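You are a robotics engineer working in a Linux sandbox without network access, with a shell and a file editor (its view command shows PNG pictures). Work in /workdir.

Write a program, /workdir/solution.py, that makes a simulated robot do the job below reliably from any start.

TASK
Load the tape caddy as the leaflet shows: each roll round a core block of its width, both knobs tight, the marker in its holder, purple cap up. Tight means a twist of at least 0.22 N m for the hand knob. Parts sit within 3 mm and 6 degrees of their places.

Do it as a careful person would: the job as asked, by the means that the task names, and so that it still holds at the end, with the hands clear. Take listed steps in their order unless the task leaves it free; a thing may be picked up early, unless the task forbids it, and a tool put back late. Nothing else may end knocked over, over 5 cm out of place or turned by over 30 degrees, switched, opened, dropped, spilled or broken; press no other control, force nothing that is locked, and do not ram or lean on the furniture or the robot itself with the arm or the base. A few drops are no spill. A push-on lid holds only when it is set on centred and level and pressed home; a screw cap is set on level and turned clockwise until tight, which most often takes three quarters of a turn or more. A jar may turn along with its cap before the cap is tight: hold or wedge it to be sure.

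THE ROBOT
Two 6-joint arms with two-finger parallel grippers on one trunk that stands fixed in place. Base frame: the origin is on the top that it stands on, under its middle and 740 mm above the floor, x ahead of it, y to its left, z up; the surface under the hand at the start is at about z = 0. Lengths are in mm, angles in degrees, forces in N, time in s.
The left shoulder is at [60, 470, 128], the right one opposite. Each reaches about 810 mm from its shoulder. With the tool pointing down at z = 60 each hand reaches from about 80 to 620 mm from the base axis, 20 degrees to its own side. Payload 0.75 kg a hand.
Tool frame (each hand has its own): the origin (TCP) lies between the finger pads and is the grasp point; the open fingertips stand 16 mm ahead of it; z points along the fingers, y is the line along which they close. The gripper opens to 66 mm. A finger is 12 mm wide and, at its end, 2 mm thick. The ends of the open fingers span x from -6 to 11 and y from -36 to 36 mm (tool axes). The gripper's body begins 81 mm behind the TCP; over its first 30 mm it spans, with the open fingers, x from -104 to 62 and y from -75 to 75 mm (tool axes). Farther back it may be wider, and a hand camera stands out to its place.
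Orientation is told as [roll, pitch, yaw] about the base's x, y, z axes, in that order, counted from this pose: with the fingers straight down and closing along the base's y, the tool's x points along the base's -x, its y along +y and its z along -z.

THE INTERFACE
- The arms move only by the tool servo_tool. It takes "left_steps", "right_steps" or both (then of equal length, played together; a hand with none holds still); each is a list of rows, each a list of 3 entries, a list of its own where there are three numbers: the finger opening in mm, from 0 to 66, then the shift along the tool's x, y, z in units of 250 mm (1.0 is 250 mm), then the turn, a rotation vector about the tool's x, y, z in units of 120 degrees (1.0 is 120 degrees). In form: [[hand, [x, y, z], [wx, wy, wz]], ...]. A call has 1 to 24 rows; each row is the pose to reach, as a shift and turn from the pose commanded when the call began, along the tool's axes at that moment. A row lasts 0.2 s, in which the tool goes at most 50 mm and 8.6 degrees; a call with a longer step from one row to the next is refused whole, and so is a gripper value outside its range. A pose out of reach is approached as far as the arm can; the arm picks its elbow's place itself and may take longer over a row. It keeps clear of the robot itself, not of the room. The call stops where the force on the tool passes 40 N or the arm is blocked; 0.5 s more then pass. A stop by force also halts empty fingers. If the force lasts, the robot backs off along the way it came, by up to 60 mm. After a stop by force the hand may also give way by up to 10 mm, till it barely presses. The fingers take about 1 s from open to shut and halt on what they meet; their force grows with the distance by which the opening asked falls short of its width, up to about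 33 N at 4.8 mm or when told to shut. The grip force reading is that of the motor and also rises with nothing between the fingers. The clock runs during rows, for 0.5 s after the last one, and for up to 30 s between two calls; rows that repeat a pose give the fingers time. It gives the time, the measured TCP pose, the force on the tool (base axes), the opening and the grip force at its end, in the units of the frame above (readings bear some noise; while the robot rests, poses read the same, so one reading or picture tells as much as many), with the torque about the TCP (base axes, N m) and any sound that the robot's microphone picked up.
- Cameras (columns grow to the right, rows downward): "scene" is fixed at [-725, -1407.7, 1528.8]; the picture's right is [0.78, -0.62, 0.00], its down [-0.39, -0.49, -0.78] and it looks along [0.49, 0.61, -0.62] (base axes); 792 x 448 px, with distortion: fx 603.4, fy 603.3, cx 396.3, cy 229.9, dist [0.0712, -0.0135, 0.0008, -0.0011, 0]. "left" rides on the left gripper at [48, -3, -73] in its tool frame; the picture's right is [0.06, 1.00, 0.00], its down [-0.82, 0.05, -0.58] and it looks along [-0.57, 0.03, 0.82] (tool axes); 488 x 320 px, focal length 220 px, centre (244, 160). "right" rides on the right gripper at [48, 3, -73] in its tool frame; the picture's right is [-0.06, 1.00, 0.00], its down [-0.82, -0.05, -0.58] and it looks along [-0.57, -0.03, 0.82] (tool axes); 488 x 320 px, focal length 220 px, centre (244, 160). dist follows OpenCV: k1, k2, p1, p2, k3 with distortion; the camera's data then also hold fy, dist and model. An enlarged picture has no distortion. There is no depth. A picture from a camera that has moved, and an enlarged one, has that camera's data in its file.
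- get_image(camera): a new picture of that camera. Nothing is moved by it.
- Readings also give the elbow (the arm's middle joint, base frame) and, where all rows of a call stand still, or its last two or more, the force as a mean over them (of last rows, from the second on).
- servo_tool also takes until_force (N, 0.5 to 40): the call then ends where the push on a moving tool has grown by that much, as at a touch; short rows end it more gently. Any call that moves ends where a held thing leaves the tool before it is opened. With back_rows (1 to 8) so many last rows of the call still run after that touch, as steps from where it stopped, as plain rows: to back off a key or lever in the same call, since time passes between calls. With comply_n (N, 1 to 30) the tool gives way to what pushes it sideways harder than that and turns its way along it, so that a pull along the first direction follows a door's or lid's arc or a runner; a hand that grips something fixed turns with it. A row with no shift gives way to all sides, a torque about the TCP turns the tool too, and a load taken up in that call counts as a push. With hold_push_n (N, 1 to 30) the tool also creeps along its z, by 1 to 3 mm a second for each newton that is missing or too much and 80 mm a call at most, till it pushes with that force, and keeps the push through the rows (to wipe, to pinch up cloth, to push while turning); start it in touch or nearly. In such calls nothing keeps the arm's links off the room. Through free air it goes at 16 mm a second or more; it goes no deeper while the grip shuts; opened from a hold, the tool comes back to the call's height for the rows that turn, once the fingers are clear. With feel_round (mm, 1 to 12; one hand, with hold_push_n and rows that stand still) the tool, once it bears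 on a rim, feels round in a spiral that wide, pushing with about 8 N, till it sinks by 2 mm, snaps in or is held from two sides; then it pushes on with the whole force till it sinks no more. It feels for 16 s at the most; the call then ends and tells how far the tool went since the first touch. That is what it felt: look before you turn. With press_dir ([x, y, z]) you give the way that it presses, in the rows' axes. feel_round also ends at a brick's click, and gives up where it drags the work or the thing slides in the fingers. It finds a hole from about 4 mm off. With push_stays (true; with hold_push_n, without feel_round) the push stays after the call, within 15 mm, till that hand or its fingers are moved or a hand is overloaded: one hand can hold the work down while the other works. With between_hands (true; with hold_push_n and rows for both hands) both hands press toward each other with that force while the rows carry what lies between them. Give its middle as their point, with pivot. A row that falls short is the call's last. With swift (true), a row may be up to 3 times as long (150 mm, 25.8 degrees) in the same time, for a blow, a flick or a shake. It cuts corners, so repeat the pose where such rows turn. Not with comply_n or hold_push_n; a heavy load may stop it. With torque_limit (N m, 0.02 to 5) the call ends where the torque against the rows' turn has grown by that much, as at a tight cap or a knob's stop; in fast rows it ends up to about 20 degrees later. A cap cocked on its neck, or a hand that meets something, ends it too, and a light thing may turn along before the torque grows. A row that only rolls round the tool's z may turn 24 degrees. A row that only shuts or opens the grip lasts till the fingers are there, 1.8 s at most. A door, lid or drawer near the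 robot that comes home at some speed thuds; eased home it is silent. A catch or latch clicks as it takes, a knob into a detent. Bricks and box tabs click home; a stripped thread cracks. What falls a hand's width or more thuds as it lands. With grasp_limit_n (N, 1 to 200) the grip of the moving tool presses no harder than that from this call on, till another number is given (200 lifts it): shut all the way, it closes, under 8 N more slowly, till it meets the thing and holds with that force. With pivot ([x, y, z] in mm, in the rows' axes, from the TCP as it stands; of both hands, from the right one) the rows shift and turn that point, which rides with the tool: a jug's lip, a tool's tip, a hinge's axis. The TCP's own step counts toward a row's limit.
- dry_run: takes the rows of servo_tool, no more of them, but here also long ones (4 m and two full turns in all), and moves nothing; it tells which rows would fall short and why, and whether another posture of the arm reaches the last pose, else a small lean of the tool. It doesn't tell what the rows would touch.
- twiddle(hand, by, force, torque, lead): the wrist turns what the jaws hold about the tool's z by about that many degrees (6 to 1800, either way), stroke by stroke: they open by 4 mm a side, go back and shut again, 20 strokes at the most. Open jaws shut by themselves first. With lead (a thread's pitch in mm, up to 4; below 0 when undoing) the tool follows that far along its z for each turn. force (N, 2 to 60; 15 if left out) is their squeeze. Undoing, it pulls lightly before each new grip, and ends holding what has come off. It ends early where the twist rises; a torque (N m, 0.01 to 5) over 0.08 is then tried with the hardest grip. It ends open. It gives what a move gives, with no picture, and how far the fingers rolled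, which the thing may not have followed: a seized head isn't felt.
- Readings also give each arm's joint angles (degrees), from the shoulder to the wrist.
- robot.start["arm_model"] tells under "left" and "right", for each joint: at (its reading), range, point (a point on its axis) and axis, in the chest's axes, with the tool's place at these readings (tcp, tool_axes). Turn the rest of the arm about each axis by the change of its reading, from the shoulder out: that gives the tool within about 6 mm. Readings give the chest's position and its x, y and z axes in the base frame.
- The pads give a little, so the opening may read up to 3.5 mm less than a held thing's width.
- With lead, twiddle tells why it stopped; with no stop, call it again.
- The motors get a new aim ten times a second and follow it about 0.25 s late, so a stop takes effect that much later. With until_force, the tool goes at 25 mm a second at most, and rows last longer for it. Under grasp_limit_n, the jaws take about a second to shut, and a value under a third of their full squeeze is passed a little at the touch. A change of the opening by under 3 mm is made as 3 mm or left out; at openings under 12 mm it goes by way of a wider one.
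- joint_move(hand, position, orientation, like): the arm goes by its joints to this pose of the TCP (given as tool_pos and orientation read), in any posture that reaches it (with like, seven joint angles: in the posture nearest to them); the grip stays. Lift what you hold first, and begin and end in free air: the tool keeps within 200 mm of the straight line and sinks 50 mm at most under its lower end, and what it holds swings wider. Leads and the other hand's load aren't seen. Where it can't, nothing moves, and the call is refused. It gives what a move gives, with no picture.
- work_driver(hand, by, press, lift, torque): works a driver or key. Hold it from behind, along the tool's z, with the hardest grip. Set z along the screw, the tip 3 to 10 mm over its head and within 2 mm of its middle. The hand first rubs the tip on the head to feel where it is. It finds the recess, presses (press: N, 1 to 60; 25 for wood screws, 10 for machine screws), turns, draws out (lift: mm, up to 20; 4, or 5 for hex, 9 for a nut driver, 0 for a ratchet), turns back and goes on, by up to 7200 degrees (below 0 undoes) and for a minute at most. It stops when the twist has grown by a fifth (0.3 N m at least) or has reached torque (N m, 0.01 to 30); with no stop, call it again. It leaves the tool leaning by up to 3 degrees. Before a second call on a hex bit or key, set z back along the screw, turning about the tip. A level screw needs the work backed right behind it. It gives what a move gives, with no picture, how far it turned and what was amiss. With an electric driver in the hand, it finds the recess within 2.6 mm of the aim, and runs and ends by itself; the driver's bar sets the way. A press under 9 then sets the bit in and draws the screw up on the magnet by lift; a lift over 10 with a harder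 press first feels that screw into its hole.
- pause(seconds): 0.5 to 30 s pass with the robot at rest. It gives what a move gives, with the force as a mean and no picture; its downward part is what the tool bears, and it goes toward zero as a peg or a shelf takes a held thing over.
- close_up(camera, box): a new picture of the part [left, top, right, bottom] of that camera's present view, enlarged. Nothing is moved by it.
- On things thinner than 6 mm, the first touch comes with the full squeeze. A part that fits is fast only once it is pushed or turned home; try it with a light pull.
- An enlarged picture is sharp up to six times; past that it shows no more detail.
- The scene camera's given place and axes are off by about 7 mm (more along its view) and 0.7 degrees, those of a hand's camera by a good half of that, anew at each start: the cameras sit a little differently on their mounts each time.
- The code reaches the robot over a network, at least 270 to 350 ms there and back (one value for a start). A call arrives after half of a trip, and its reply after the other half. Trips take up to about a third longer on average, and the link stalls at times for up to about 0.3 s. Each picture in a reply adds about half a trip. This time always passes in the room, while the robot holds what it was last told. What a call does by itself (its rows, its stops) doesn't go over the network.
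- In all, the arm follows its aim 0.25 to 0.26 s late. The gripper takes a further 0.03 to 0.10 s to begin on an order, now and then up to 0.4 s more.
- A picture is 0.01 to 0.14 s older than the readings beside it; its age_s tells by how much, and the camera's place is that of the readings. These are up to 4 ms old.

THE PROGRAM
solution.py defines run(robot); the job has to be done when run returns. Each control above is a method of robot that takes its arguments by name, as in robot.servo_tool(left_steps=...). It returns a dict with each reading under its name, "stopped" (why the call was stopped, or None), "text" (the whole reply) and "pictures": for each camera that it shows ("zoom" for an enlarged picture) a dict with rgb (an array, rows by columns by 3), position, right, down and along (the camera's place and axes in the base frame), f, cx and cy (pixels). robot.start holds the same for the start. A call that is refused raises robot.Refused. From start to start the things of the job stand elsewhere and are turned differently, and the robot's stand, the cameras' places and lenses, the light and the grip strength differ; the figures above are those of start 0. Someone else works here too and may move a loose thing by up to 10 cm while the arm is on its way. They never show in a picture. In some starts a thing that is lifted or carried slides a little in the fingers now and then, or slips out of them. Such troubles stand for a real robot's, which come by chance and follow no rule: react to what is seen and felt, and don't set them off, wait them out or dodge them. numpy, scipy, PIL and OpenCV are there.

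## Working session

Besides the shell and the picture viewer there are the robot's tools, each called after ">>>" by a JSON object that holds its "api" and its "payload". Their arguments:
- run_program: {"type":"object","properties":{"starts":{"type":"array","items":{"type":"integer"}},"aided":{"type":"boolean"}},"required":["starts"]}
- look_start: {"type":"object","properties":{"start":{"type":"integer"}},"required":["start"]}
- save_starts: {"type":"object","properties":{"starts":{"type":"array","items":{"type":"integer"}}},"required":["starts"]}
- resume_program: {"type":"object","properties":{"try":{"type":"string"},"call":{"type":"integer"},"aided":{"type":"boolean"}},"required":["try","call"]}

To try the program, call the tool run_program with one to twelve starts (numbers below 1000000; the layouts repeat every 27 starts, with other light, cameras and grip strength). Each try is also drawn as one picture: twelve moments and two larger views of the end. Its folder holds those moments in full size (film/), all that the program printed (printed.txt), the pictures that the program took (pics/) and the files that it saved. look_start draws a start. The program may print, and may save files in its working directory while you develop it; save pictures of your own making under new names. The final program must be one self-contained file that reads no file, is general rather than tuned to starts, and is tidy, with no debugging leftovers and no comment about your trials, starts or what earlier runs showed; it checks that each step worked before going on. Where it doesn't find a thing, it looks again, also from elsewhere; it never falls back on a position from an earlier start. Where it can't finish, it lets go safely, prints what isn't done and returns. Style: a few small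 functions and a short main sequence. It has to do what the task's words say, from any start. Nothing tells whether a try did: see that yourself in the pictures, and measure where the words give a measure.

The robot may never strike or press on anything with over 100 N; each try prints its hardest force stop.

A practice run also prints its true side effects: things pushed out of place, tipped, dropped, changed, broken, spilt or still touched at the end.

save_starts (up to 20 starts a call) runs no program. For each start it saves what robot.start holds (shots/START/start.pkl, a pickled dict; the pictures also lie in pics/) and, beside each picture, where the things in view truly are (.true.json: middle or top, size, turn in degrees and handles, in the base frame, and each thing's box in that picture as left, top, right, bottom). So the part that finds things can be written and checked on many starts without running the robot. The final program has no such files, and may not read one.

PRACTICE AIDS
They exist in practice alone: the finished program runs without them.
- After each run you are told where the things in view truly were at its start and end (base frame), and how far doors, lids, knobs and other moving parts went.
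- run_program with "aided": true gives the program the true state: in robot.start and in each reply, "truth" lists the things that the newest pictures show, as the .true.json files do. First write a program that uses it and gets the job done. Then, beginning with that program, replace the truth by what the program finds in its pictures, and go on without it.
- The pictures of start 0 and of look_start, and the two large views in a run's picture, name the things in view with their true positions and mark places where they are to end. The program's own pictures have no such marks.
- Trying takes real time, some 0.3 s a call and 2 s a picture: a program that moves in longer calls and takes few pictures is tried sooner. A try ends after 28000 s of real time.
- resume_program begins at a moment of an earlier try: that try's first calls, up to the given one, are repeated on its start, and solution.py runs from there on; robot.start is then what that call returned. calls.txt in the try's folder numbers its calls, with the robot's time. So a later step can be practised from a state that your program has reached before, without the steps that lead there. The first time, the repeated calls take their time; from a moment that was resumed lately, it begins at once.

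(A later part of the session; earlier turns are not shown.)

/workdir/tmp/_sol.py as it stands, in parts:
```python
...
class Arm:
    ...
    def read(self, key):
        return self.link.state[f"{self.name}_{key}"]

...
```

>>> {"api": "run_program", "payload": {"starts": [56,61,57,59,62,66], "aided": true}}

```text
start 56: the program ran to its end; ended at 1468 s after 812 calls; force stops 0; side effects: none; picture: runs/039_start56/film.png
truly, at the start (base frame, mm): caddy base middle [390.0, -11.0, 72.0], turned -90.0 degrees; thick core block middle [141.0, -246.0, 25.0], turned 66.0 degrees; blue court tape middle [256.0, 245.0, 31.0], turned -93.0 degrees; thin core block middle [446.0, -235.0, 19.0], turned -90.0 degrees; green court tape middle [319.0, 361.0, 19.0], turned -93.0 degrees; thick core block middle [310.0, -235.0, 31.0], turned -90.0 degrees; red court tape middle [452.0, 354.0, 31.0], turned -93.0 degrees; thick core block middle [514.0, -235.0, 31.0], turned -90.0 degrees; orange court tape middle [486.0, 232.0, 31.0], turned -93.0 degrees; thin core block middle [378.0, -235.0, 19.0], turned -90.0 degrees; yellow court tape middle [371.0, 239.0, 19.0], turned -93.0 degrees; carrying yoke middle [311.0, -327.0, 13.0], turned 177.0 degrees; chalk marker middle [508.0, -380.0, 65.0], turned -90.0 degrees; hand knob middle [213.0, -446.0, 11.0], turned -47.0 degrees; hand knob middle [155.0, -375.0, 11.0], turned -100.0 degrees; parts tray middle [378.0, -300.0, 13.0], turned -90.0 degrees
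truly, at the end (base frame, mm): caddy base middle [388.0, -9.0, 72.0], turned -89.0 degrees; thick core block middle [404.0, 65.0, 43.0], turned 91.0 degrees; blue court tape middle [405.0, 65.0, 43.0], turned -162.0 degrees; green court tape middle [407.0, -83.0, 31.0], turned -134.0 degrees; thick core block middle [404.0, 65.0, 93.0], turned -90.0 degrees; red court tape middle [405.0, 65.0, 93.0], turned -151.0 degrees; orange court tape middle [409.0, -84.0, 68.0], turned -128.0 degrees; thin core block middle [407.0, -83.0, 106.0], turned -89.0 degrees; yellow court tape middle [408.0, -83.0, 106.0], turned -106.0 degrees; carrying yoke middle [405.0, -8.0, 128.0], turned -88.0 degrees; hand knob middle [407.0, -84.0, 145.0], turned 97.0 degrees; hand knob middle [404.0, 66.0, 145.0], turned 136.0 degrees; parts tray middle [378.0, -300.0, 13.0], turned -90.0 degrees; parts tray middle [374.0, 298.0, 8.0], turned -93.0 degrees
Trying again: the yoke did not go down
Trying again: the hand knob has slid in the fingers
The caddy is loaded.

start 61: the program ran to its end; ended at 1363 s after 715 calls; force stops 0; side effects: none; picture: runs/039_start61/film.png
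truly, at the start (base frame, mm): caddy base middle [388.0, -14.0, 72.0], turned -90.0 degrees; thick core block middle [137.0, -310.0, 25.0], turned 6.0 degrees; blue court tape middle [247.0, 242.0, 31.0], turned -92.0 degrees; thin core block middle [446.0, -235.0, 19.0], turned -90.0 degrees; green court tape middle [308.0, 360.0, 19.0], turned -92.0 degrees; thick core block middle [310.0, -235.0, 31.0], turned -90.0 degrees; red court tape middle [441.0, 355.0, 31.0], turned -92.0 degrees; thick core block middle [514.0, -235.0, 31.0], turned -90.0 degrees; orange court tape middle [477.0, 234.0, 31.0], turned -92.0 degrees; thin core block middle [378.0, -235.0, 19.0], turned -90.0 degrees; yellow court tape middle [362.0, 238.0, 19.0], turned -92.0 degrees; carrying yoke middle [333.0, -353.0, 13.0], turned 168.0 degrees; chalk marker middle [508.0, -380.0, 65.0], turned -90.0 degrees; hand knob middle [330.0, -458.0, 11.0], turned -83.0 degrees; hand knob middle [267.0, -465.0, 11.0], turned 165.0 degrees; parts tray middle [378.0, -300.0, 13.0], turned -90.0 degrees
truly, at the end (base frame, mm): caddy base middle [385.0, -13.0, 72.0], turned -88.0 degrees; blue court tape middle [402.0, 62.0, 43.0], turned -164.0 degrees; green court tape middle [405.0, -86.0, 31.0], turned -130.0 degrees; thick core block middle [401.0, 63.0, 93.0], turned -85.0 degrees; red court tape middle [401.0, 64.0, 93.0], turned -152.0 degrees; orange court tape middle [406.0, -86.0, 68.0], turned -134.0 degrees; thin core block middle [405.0, -87.0, 106.0], turned -89.0 degrees; yellow court tape middle [405.0, -86.0, 106.0], turned -105.0 degrees; carrying yoke middle [403.0, -12.0, 128.0], turned -89.0 degrees; chalk marker middle [327.0, -14.0, 77.0], turned -45.0 degrees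; hand knob middle [405.0, -87.0, 145.0], turned 53.0 degrees; hand knob middle [401.0, 63.0, 145.0], turned 89.0 degrees; parts tray middle [364.0, 298.0, 8.0], turned -92.0 degrees; parts tray middle [378.0, -300.0, 13.0], turned -90.0 degrees
The caddy is loaded.

start 57: the program ran to its end; ended at 1337 s after 719 calls; force stops 0; side effects: none; picture: runs/039_start57/film.png
truly, at the start (base frame, mm): caddy base middle [396.0, 3.0, 72.0], turned -85.0 degrees; thick core block middle [161.0, -252.0, 25.0], turned -96.0 degrees; blue court tape middle [253.0, 237.0, 31.0], turned -91.0 degrees; thin core block middle [446.0, -235.0, 19.0], turned -90.0 degrees; green court tape middle [312.0, 356.0, 19.0], turned -91.0 degrees; thick core block middle [310.0, -235.0, 31.0], turned -90.0 degrees; red court tape middle [445.0, 353.0, 31.0], turned -91.0 degrees; thick core block middle [514.0, -235.0, 31.0], turned -90.0 degrees; orange court tape middle [483.0, 233.0, 31.0], turned -91.0 degrees; thin core block middle [378.0, -235.0, 19.0], turned -90.0 degrees; yellow court tape middle [368.0, 235.0, 19.0], turned -91.0 degrees; carrying yoke middle [326.0, -326.0, 13.0], turned 8.0 degrees; chalk marker middle [508.0, -380.0, 65.0], turned -90.0 degrees; hand knob middle [388.0, -402.0, 17.0], turned -60.0 degrees; hand knob middle [158.0, -348.0, 11.0], turned 152.0 degrees; parts tray middle [369.0, 295.0, 8.0], turned -91.0 degrees
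truly, at the end (base frame, mm): caddy base middle [392.0, 3.0, 72.0], turned -85.0 degrees; thick core block middle [403.0, 78.0, 43.0], turned -84.0 degrees; blue court tape middle [403.0, 78.0, 43.0], turned -147.0 degrees; green court tape middle [417.0, -69.0, 31.0], turned -129.0 degrees; thick core block middle [403.0, 78.0, 93.0], turned -85.0 degrees; red court tape middle [404.0, 78.0, 93.0], turned -147.0 degrees; thick core block middle [417.0, -70.0, 68.0], turned -85.0 degrees; orange court tape middle [418.0, -69.0, 68.0], turned -121.0 degrees; thin core block middle [417.0, -70.0, 106.0], turned -85.0 degrees; yellow court tape middle [418.0, -69.0, 106.0], turned -116.0 degrees; carrying yoke middle [409.0, 3.0, 128.0], turned 95.0 degrees; chalk marker middle [334.0, -3.0, 77.0], turned -45.0 degrees; hand knob middle [417.0, -70.0, 145.0], turned 49.0 degrees; hand knob middle [403.0, 79.0, 145.0], turned 42.0 degrees; parts tray middle [378.0, -300.0, 13.0], turned -90.0 degrees; parts tray middle [369.0, 295.0, 8.0], turned -91.0 degrees
The caddy is loaded.

start 59: the program ran to its end; ended at 1281 s after 683 calls; force stops 0; side effects: none; picture: runs/039_start59/film.png
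truly, at the start (base frame, mm): caddy base middle [395.0, -9.0, 72.0], turned -88.0 degrees; thick core block middle [234.0, -472.0, 25.0], turned 41.0 degrees; blue court tape middle [263.0, 240.0, 31.0], turned -90.0 degrees; thin core block middle [446.0, -235.0, 19.0], turned -90.0 degrees; green court tape middle [320.0, 360.0, 19.0], turned -90.0 degrees; thick core block middle [310.0, -235.0, 31.0], turned -90.0 degrees; red court tape middle [453.0, 360.0, 31.0], turned -90.0 degrees; thick core block middle [514.0, -235.0, 31.0], turned -90.0 degrees; orange court tape middle [493.0, 240.0, 31.0], turned -90.0 degrees; thin core block middle [378.0, -235.0, 19.0], turned -90.0 degrees; yellow court tape middle [378.0, 240.0, 19.0], turned -90.0 degrees; carrying yoke middle [348.0, -318.0, 13.0], turned 0.0 degrees; chalk marker middle [508.0, -380.0, 65.0], turned -90.0 degrees; hand knob middle [231.0, -383.0, 17.0], turned 93.0 degrees; hand knob middle [392.0, -479.0, 11.0], turned 70.0 degrees; parts tray middle [378.0, -300.0, 13.0], turned -90.0 degrees
truly, at the end (base frame, mm): caddy base middle [392.0, -9.0, 72.0], turned -87.0 degrees; thick core block middle [405.0, 66.0, 43.0], turned 94.0 degrees; blue court tape middle [405.0, 66.0, 43.0], turned -147.0 degrees; thin core block middle [414.0, -82.0, 31.0], turned -85.0 degrees; green court tape middle [415.0, -82.0, 31.0], turned -130.0 degrees; thick core block middle [405.0, 67.0, 93.0], turned -87.0 degrees; red court tape middle [406.0, 66.0, 93.0], turned -157.0 degrees; thick core block middle [414.0, -82.0, 68.0], turned -88.0 degrees; orange court tape middle [414.0, -82.0, 68.0], turned -127.0 degrees; thin core block middle [414.0, -82.0, 106.0], turned -86.0 degrees; yellow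 court tape middle [415.0, -81.0, 106.0], turned -111.0 degrees; carrying yoke middle [409.0, -7.0, 128.0], turned 93.0 degrees; chalk marker middle [334.0, -12.0, 77.0], turned -47.0 degrees; hand knob middle [405.0, 67.0, 145.0], turned -2.0 degrees; hand knob middle [414.0, -83.0, 145.0], turned -84.0 degrees; parts tray middle [378.0, 300.0, 8.0], turned -90.0 degrees
The caddy is loaded.

start 62: the program ran to its end; ended at 1489 s after 775 calls; force stops 0; side effects: none; picture: runs/039_start62/film.png
truly, at the start (base frame, mm): caddy base middle [397.0, -16.0, 72.0], turned -89.0 degrees; thick core block middle [242.0, -235.0, 31.0], turned -90.0 degrees; blue court tape middle [237.0, 240.0, 31.0], turned -90.0 degrees; thin core block middle [446.0, -235.0, 19.0], turned -90.0 degrees; green court tape middle [295.0, 360.0, 19.0], turned -90.0 degrees; thick core block middle [310.0, -235.0, 31.0], turned -90.0 degrees; red court tape middle [428.0, 359.0, 31.0], turned -90.0 degrees; thick core block middle [514.0, -235.0, 31.0], turned -90.0 degrees; orange court tape middle [467.0, 239.0, 31.0], turned -90.0 degrees; thin core block middle [378.0, -235.0, 19.0], turned -90.0 degrees; yellow court tape middle [352.0, 239.0, 19.0], turned -90.0 degrees; carrying yoke middle [316.0, -333.0, 13.0], turned -1.0 degrees; chalk marker middle [508.0, -380.0, 65.0], turned -90.0 degrees; hand knob middle [277.0, -400.0, 17.0], turned -113.0 degrees; hand knob middle [395.0, -400.0, 17.0], turned 29.0 degrees; parts tray middle [378.0, -300.0, 13.0], turned -90.0 degrees
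truly, at the end (base frame, mm): caddy base middle [393.0, -16.0, 72.0], turned -89.0 degrees; thick core block middle [410.0, 59.0, 43.0], turned -89.0 degrees; blue court tape middle [411.0, 59.0, 43.0], turned -163.0 degrees; green court tape middle [412.0, -90.0, 31.0], turned -129.0 degrees; thick core block middle [410.0, 59.0, 93.0], turned -90.0 degrees; red court tape middle [410.0, 58.0, 93.0], turned -149.0 degrees; orange court tape middle [413.0, -90.0, 68.0], turned -130.0 degrees; thin core block middle [412.0, -90.0, 106.0], turned -88.0 degrees; yellow court tape middle [414.0, -90.0, 106.0], turned -113.0 degrees; carrying yoke middle [411.0, -15.0, 128.0], turned 91.0 degrees; chalk marker middle [334.0, -17.0, 77.0], turned -45.0 degrees; hand knob middle [410.0, 59.0, 145.0], turned 87.0 degrees; hand knob middle [412.0, -91.0, 145.0], turned 141.0 degrees; parts tray middle [353.0, 299.0, 8.0], turned -90.0 degrees; parts tray middle [378.0, -303.0, 13.0], turned -89.0 degrees
Trying again: the right arm was stopped: stopped in row 1 (right hand): the held thing left the tool; the commanded pose is now the measured one
Trying again: the yoke does not sit in its place
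The caddy is loaded.

start 66: the program ran to its end; ended at 1563 s after 826 calls; force stops 0; side effects: none; picture: runs/039_start66/film.png
truly, at the start (base frame, mm): caddy base middle [387.0, -15.0, 72.0], turned -90.0 degrees; thick core block middle [148.0, -239.0, 25.0], turned 111.0 degrees; blue court tape middle [267.0, 238.0, 31.0], turned -85.0 degrees; thin core block middle [446.0, -235.0, 19.0], turned -90.0 degrees; green court tape middle [314.0, 363.0, 19.0], turned -85.0 degrees; thick core block middle [281.0, -244.0, 31.0], turned -122.0 degrees; red court tape middle [446.0, 373.0, 31.0], turned -85.0 degrees; thick core block middle [514.0, -235.0, 31.0], turned -90.0 degrees; orange court tape middle [496.0, 257.0, 31.0], turned -85.0 degrees; thin core block middle [378.0, -235.0, 19.0], turned -90.0 degrees; yellow court tape middle [381.0, 248.0, 19.0], turned -85.0 degrees; carrying yoke middle [348.0, -318.0, 13.0], turned 0.0 degrees; chalk marker middle [508.0, -380.0, 65.0], turned -90.0 degrees; hand knob middle [135.0, -350.0, 11.0], turned 48.0 degrees; hand knob middle [305.0, -461.0, 11.0], turned 141.0 degrees; parts tray middle [378.0, -300.0, 13.0], turned -90.0 degrees
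truly, at the end (base frame, mm): caddy base middle [381.0, -8.0, 72.0], turned -89.0 degrees; thick core block middle [397.0, 68.0, 43.0], turned 93.0 degrees; blue court tape middle [397.0, 67.0, 43.0], turned -140.0 degrees; green court tape middle [401.0, -82.0, 31.0], turned -129.0 degrees; thick core block middle [397.0, 68.0, 93.0], turned -88.0 degrees; red court tape middle [397.0, 68.0, 93.0], turned -156.0 degrees; thick core block middle [400.0, -82.0, 68.0], turned -91.0 degrees; orange court tape middle [401.0, -82.0, 68.0], turned -128.0 degrees; thin core block middle [400.0, -82.0, 106.0], turned -89.0 degrees; yellow court tape middle [399.0, -81.0, 106.0], turned -112.0 degrees; carrying yoke middle [399.0, -7.0, 128.0], turned 91.0 degrees; chalk marker middle [323.0, -9.0, 77.0], turned -44.0 degrees; hand knob middle [398.0, 68.0, 145.0], turned -90.0 degrees; hand knob middle [400.0, -82.0, 145.0], turned -33.0 degrees; parts tray middle [376.0, 307.0, 8.0], turned -85.0 degrees; parts tray middle [378.0, -301.0, 13.0], turned -90.0 degrees
Trying again: the thick core block has slid in the fingers
Trying again: the right arm was stopped: stopped in row 1 (right hand): the held thing left the tool; the commanded pose is now the measured one
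Trying again: the yoke did not go down
Trying again: the knob's thread did not take
The caddy is loaded.
```

```bash
cd /workdir; for r in 039_start56 039_start62 039_start66; do echo == $r; sed -n '/SNAP step 10/,/SNAP step 11/p' runs/$r/out.txt | grep -E "regard|caddy_in|off|feel|placed|TROUBLE|pick" | sed -E 's/ +/ /g' | cut -c1-110 | tail -n +4; done; grep -E "placed marker" runs/039_start56/out.txt
```

```text
== 039_start56
[433 752] regard yoke 0.96 [-0.01 -0.93 -0.74 -0.32 -0.12 -0.3 ] 31.20
[436 759] regard yoke 0.94 [-0.37 0.12 1.46 0.14 2.16 0.19] 31.20
[436 759] caddy_in 0.89 [-0.11 -0.57 0.4 -0.23 -0.33 0.15]
[436 759] caddy_in 0.89 [-0.01 -0.1 0.39 -0.27 -0.32 -0.02]
[442 772] regard yoke 0.92 [ 0.41 -0.55 0.54 0.47 -0.12 0.12] 31.20
[442 772] off [-0.3 -0.18 -1.7 ]
[443 775] feel [ 3.04 -1.65 -25.57 -0.4 -0.04 -0.23] [-6.0, -5.6, -2.6]
[444 777] feel [ 2.14 -1.84 -25.54 -0.4 0.24 -0.54] [-5.3, -5.0, -2.2]
[445 777] TROUBLE the yoke did not go down
[447 779] regard yoke 0.95 [ 0.59 -0.2 0.14 -0.1 0.7 0.2 ] 31.20
[449 781] regard yoke 0.95 [-0.21 0.2 0.23 0.05 0.09 0.01] 31.20
[449 781] caddy_in 0.89 [ 0.34 0.6 -0.15 -0.12 -0.17 -0.08]
[449 781] caddy_in 0.89 [ 0.05 0.05 -0.16 -0.11 -0.17 -0. ]
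[454 792] regard yoke 0.92 [ 0.19 -0.11 -0.41 0.3 0.06 -0.07] 31.20
[454 792] off [0.11 0.96 1.49]
[455 795] feel [-0.62 -0.7 -2.68 0.06 0. -0.17] [-0.7, -2.2, 5.9]
[459 800] caddy_in 0.86 [-0.71 -0.06 -0.28 -0.07 0.14 0.05]
[459 800] caddy_in 0.85 [ 0.09 -0.11 -0.32 -0.09 0.13 -0.02]
[459 800] placed yoke 0.92 [ 0.38 0.66 0.19 -0.12 0.01 0.06]
== 039_start62
[469 832] regard yoke 0.96 [-0.53 -0.33 -0.35 0.03 -0.17 1.48] 31.10
[472 839] regard yoke 0.94 [-0.27 0.07 0.36 -0.42 0.01 0.02] 31.10
[472 839] caddy_in 0.89 [-0.25 -0.18 0.32 0.17 -0.29 0.55]
[472 839] caddy_in 0.91 [-0.06 -0.04 0.34 0.18 -0.3 0.04]
[480 857] regard yoke 0.92 [ 0.17 0.13 0.31 0.87 0.18 -0.31] 31.10
[480 857] off [ 0.7 -0.38 0.3 ]
[481 860] feel [ 0.07 0.12 -10.8 -1.06 0.63 0.2 ] [3.9, 4.2, 5.1]
[482 862] feel [-0.22 0.01 -9.52 -1.17 0.73 0.22] [-1.6, -3.0, 5.4]
[483 864] feel [-0.33 -0.07 -9.28 -0.66 0.54 0.27] [4.4, 3.1, 6.9]
[484 865] feel [-0.33 -0.08 -9.29 -0.76 0.54 0.37] [-6.4, -6.8, 2.8]
[488 870] caddy_in 0.89 [ 0.21 0.58 -0.52 0.07 0.19 -0.41]
[488 870] caddy_in 0.89 [ 0.01 0.11 -0.55 0.09 0.2 -0.01]
[488 870] placed yoke 0.77 [-0.97 -1.63 10.24 3.6 0.02 0.84]
[490 874] caddy_in 0.81 [ 0.18 -0.75 0.22 -0.22 -0.02 -0.02]
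[490 874] caddy_in 0.82 [-0.01 -0.08 0.24 -0.14 -0.05 -0.02]
[490 874] placed yoke 0.56 [-0.43 -1.48 6.93 0.7 -3.36 1.44]
[492 879] caddy_in 0.81 [ 0.27 0.33 0.11 0.09 0.02 -0.18]
[492 879] caddy_in 0.83 [ 0.02 0.99 -0. 0.25 0.14 -0. ]
[492 879] placed yoke 0.59 [-0.88 -3.1 8.11 1.69 -1.19 0.85]
[492 879] TROUBLE the yoke does not sit in its place
[504 901] pick right yoke [417.08 -58.49 147.55] 92.45 22.28 0
[510 927] feel [-0.2 0.46 -0.21 0.1 0.37 0.12] [-0.2, -0.3, 2.4]
[511 928] feel [ 1.89 -0.91 1.96 0.21 -0.56 -0.36] [-1.1, -1.4, 2.2]
[514 932] regard yoke 0.95 [-0.41 0.29 0.21 0.06 0.09 0.08] 31.10
[516 934] regard yoke 0.92 [ 0.13 -0.17 0.07 -0.86 0.02 0.17] 31.10
[516 934] caddy_in 0.89 [-0.18 -0.68 -0.33 0.19 -0.52 0.84]
[516 934] caddy_in 0.89 [-0.04 -0.08 -0.34 0.17 -0.52 0.03]
[520 942] regard yoke 0.93 [ 0.09 -0.14 0.36 0.33 0. 0.06] 31.10
[520 942] off [-0.01 -0.52 -0.25]
[521 946] feel [ -0.14 0.17 -13.1 -0.93 0.78 0.05] [2.1, 0.9, 4.7]
[522 947] feel [-0.12 0.48 -6.49 -0.73 0.69 0.41] [-3.8, -3.6, 3.5]
[523 949] feel [-0.23 0.17 -2.65 -0.22 0.4 -0.07] [-5.1, -5.9, 3.5]
[527 954] caddy_in 0.87 [ 0.12 -0.17 -0.19 0. 0.18 -0.7 ]
[527 954] caddy_in 0.88 [ 0.03 -0.03 -0.17 0. 0.18 -0.03]
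[527 954] placed yoke 0.88 [-0.46 -0.32 0.1 -0.19 0.31 0.31]
== 039_start66
[509 907] regard yoke 0.96 [-0.87 -0.85 0.14 0.14 0.02 0.47] 31.10
[513 915] regard yoke 0.96 [ 0.13 0.23 -0.59 0.06 -0.13 -0.04] 31.10
[513 915] caddy_in 0.87 [ 0.95 0.63 -0.66 0.17 0.35 0.04]
[513 915] caddy_in 0.86 [ 0.27 0.34 -1.01 0.21 0.35 0.03]
[523 937] regard yoke 0.94 [-0.12 -0.13 0.1 -0.13 0.15 0.07] 31.10
[523 937] off [-0.18 -0.1 -1.06]
[524 940] feel [ 0.22 0.79 -27.21 0.28 -0.52 -0.12] [-6.8, -6.5, -2.4]
[525 942] feel [ -0.38 -1.87 -26.84 -0.5 0.09 0.44] [-3.2, -5.1, -1.5]
[526 942] TROUBLE the yoke did not go down
[528 944] regard yoke 0.96 [ 0.35 -0.09 0.6 -0.1 0.94 0.13] 31.10
[530 946] regard yoke 0.94 [-0.14 -0.24 0.19 0.15 -0.01 -0.05] 31.10
[530 946] caddy_in 0.90 [-1.03 -1. 0.3 -0.04 -0.31 0.02]
[530 946] caddy_in 0.91 [-0.23 -0.41 0.57 -0.08 -0.3 -0.01]
[536 958] regard yoke 0.95 [ 0.29 0.16 -0.1 -0.12 0.1 0.03] 31.10
[536 958] off [0.76 0.33 1.22]
[537 962] feel [ -0.35 -0.12 -15.68 -1.11 0.92 -0.1 ] [2.6, 0.7, 1.6]
[538 963] feel [-0.32 -0.29 -3.33 -0.43 0.13 0.08] [1.0, 0.9, 2.0]
[542 967] caddy_in 0.91 [ 0.19 0.45 -0. -0.01 0.06 -0.03]
[542 967] caddy_in 0.91 [ 0.02 0.03 0. -0.01 0.05 -0. ]
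[542 967] placed yoke 0.92 [-0.29 0.46 0.09 -0.17 0.11 -0.02]
[809 1460] placed marker 0.81 [-0.61 -1.13  3.15  0.05 -0.28 -0.  ]
```

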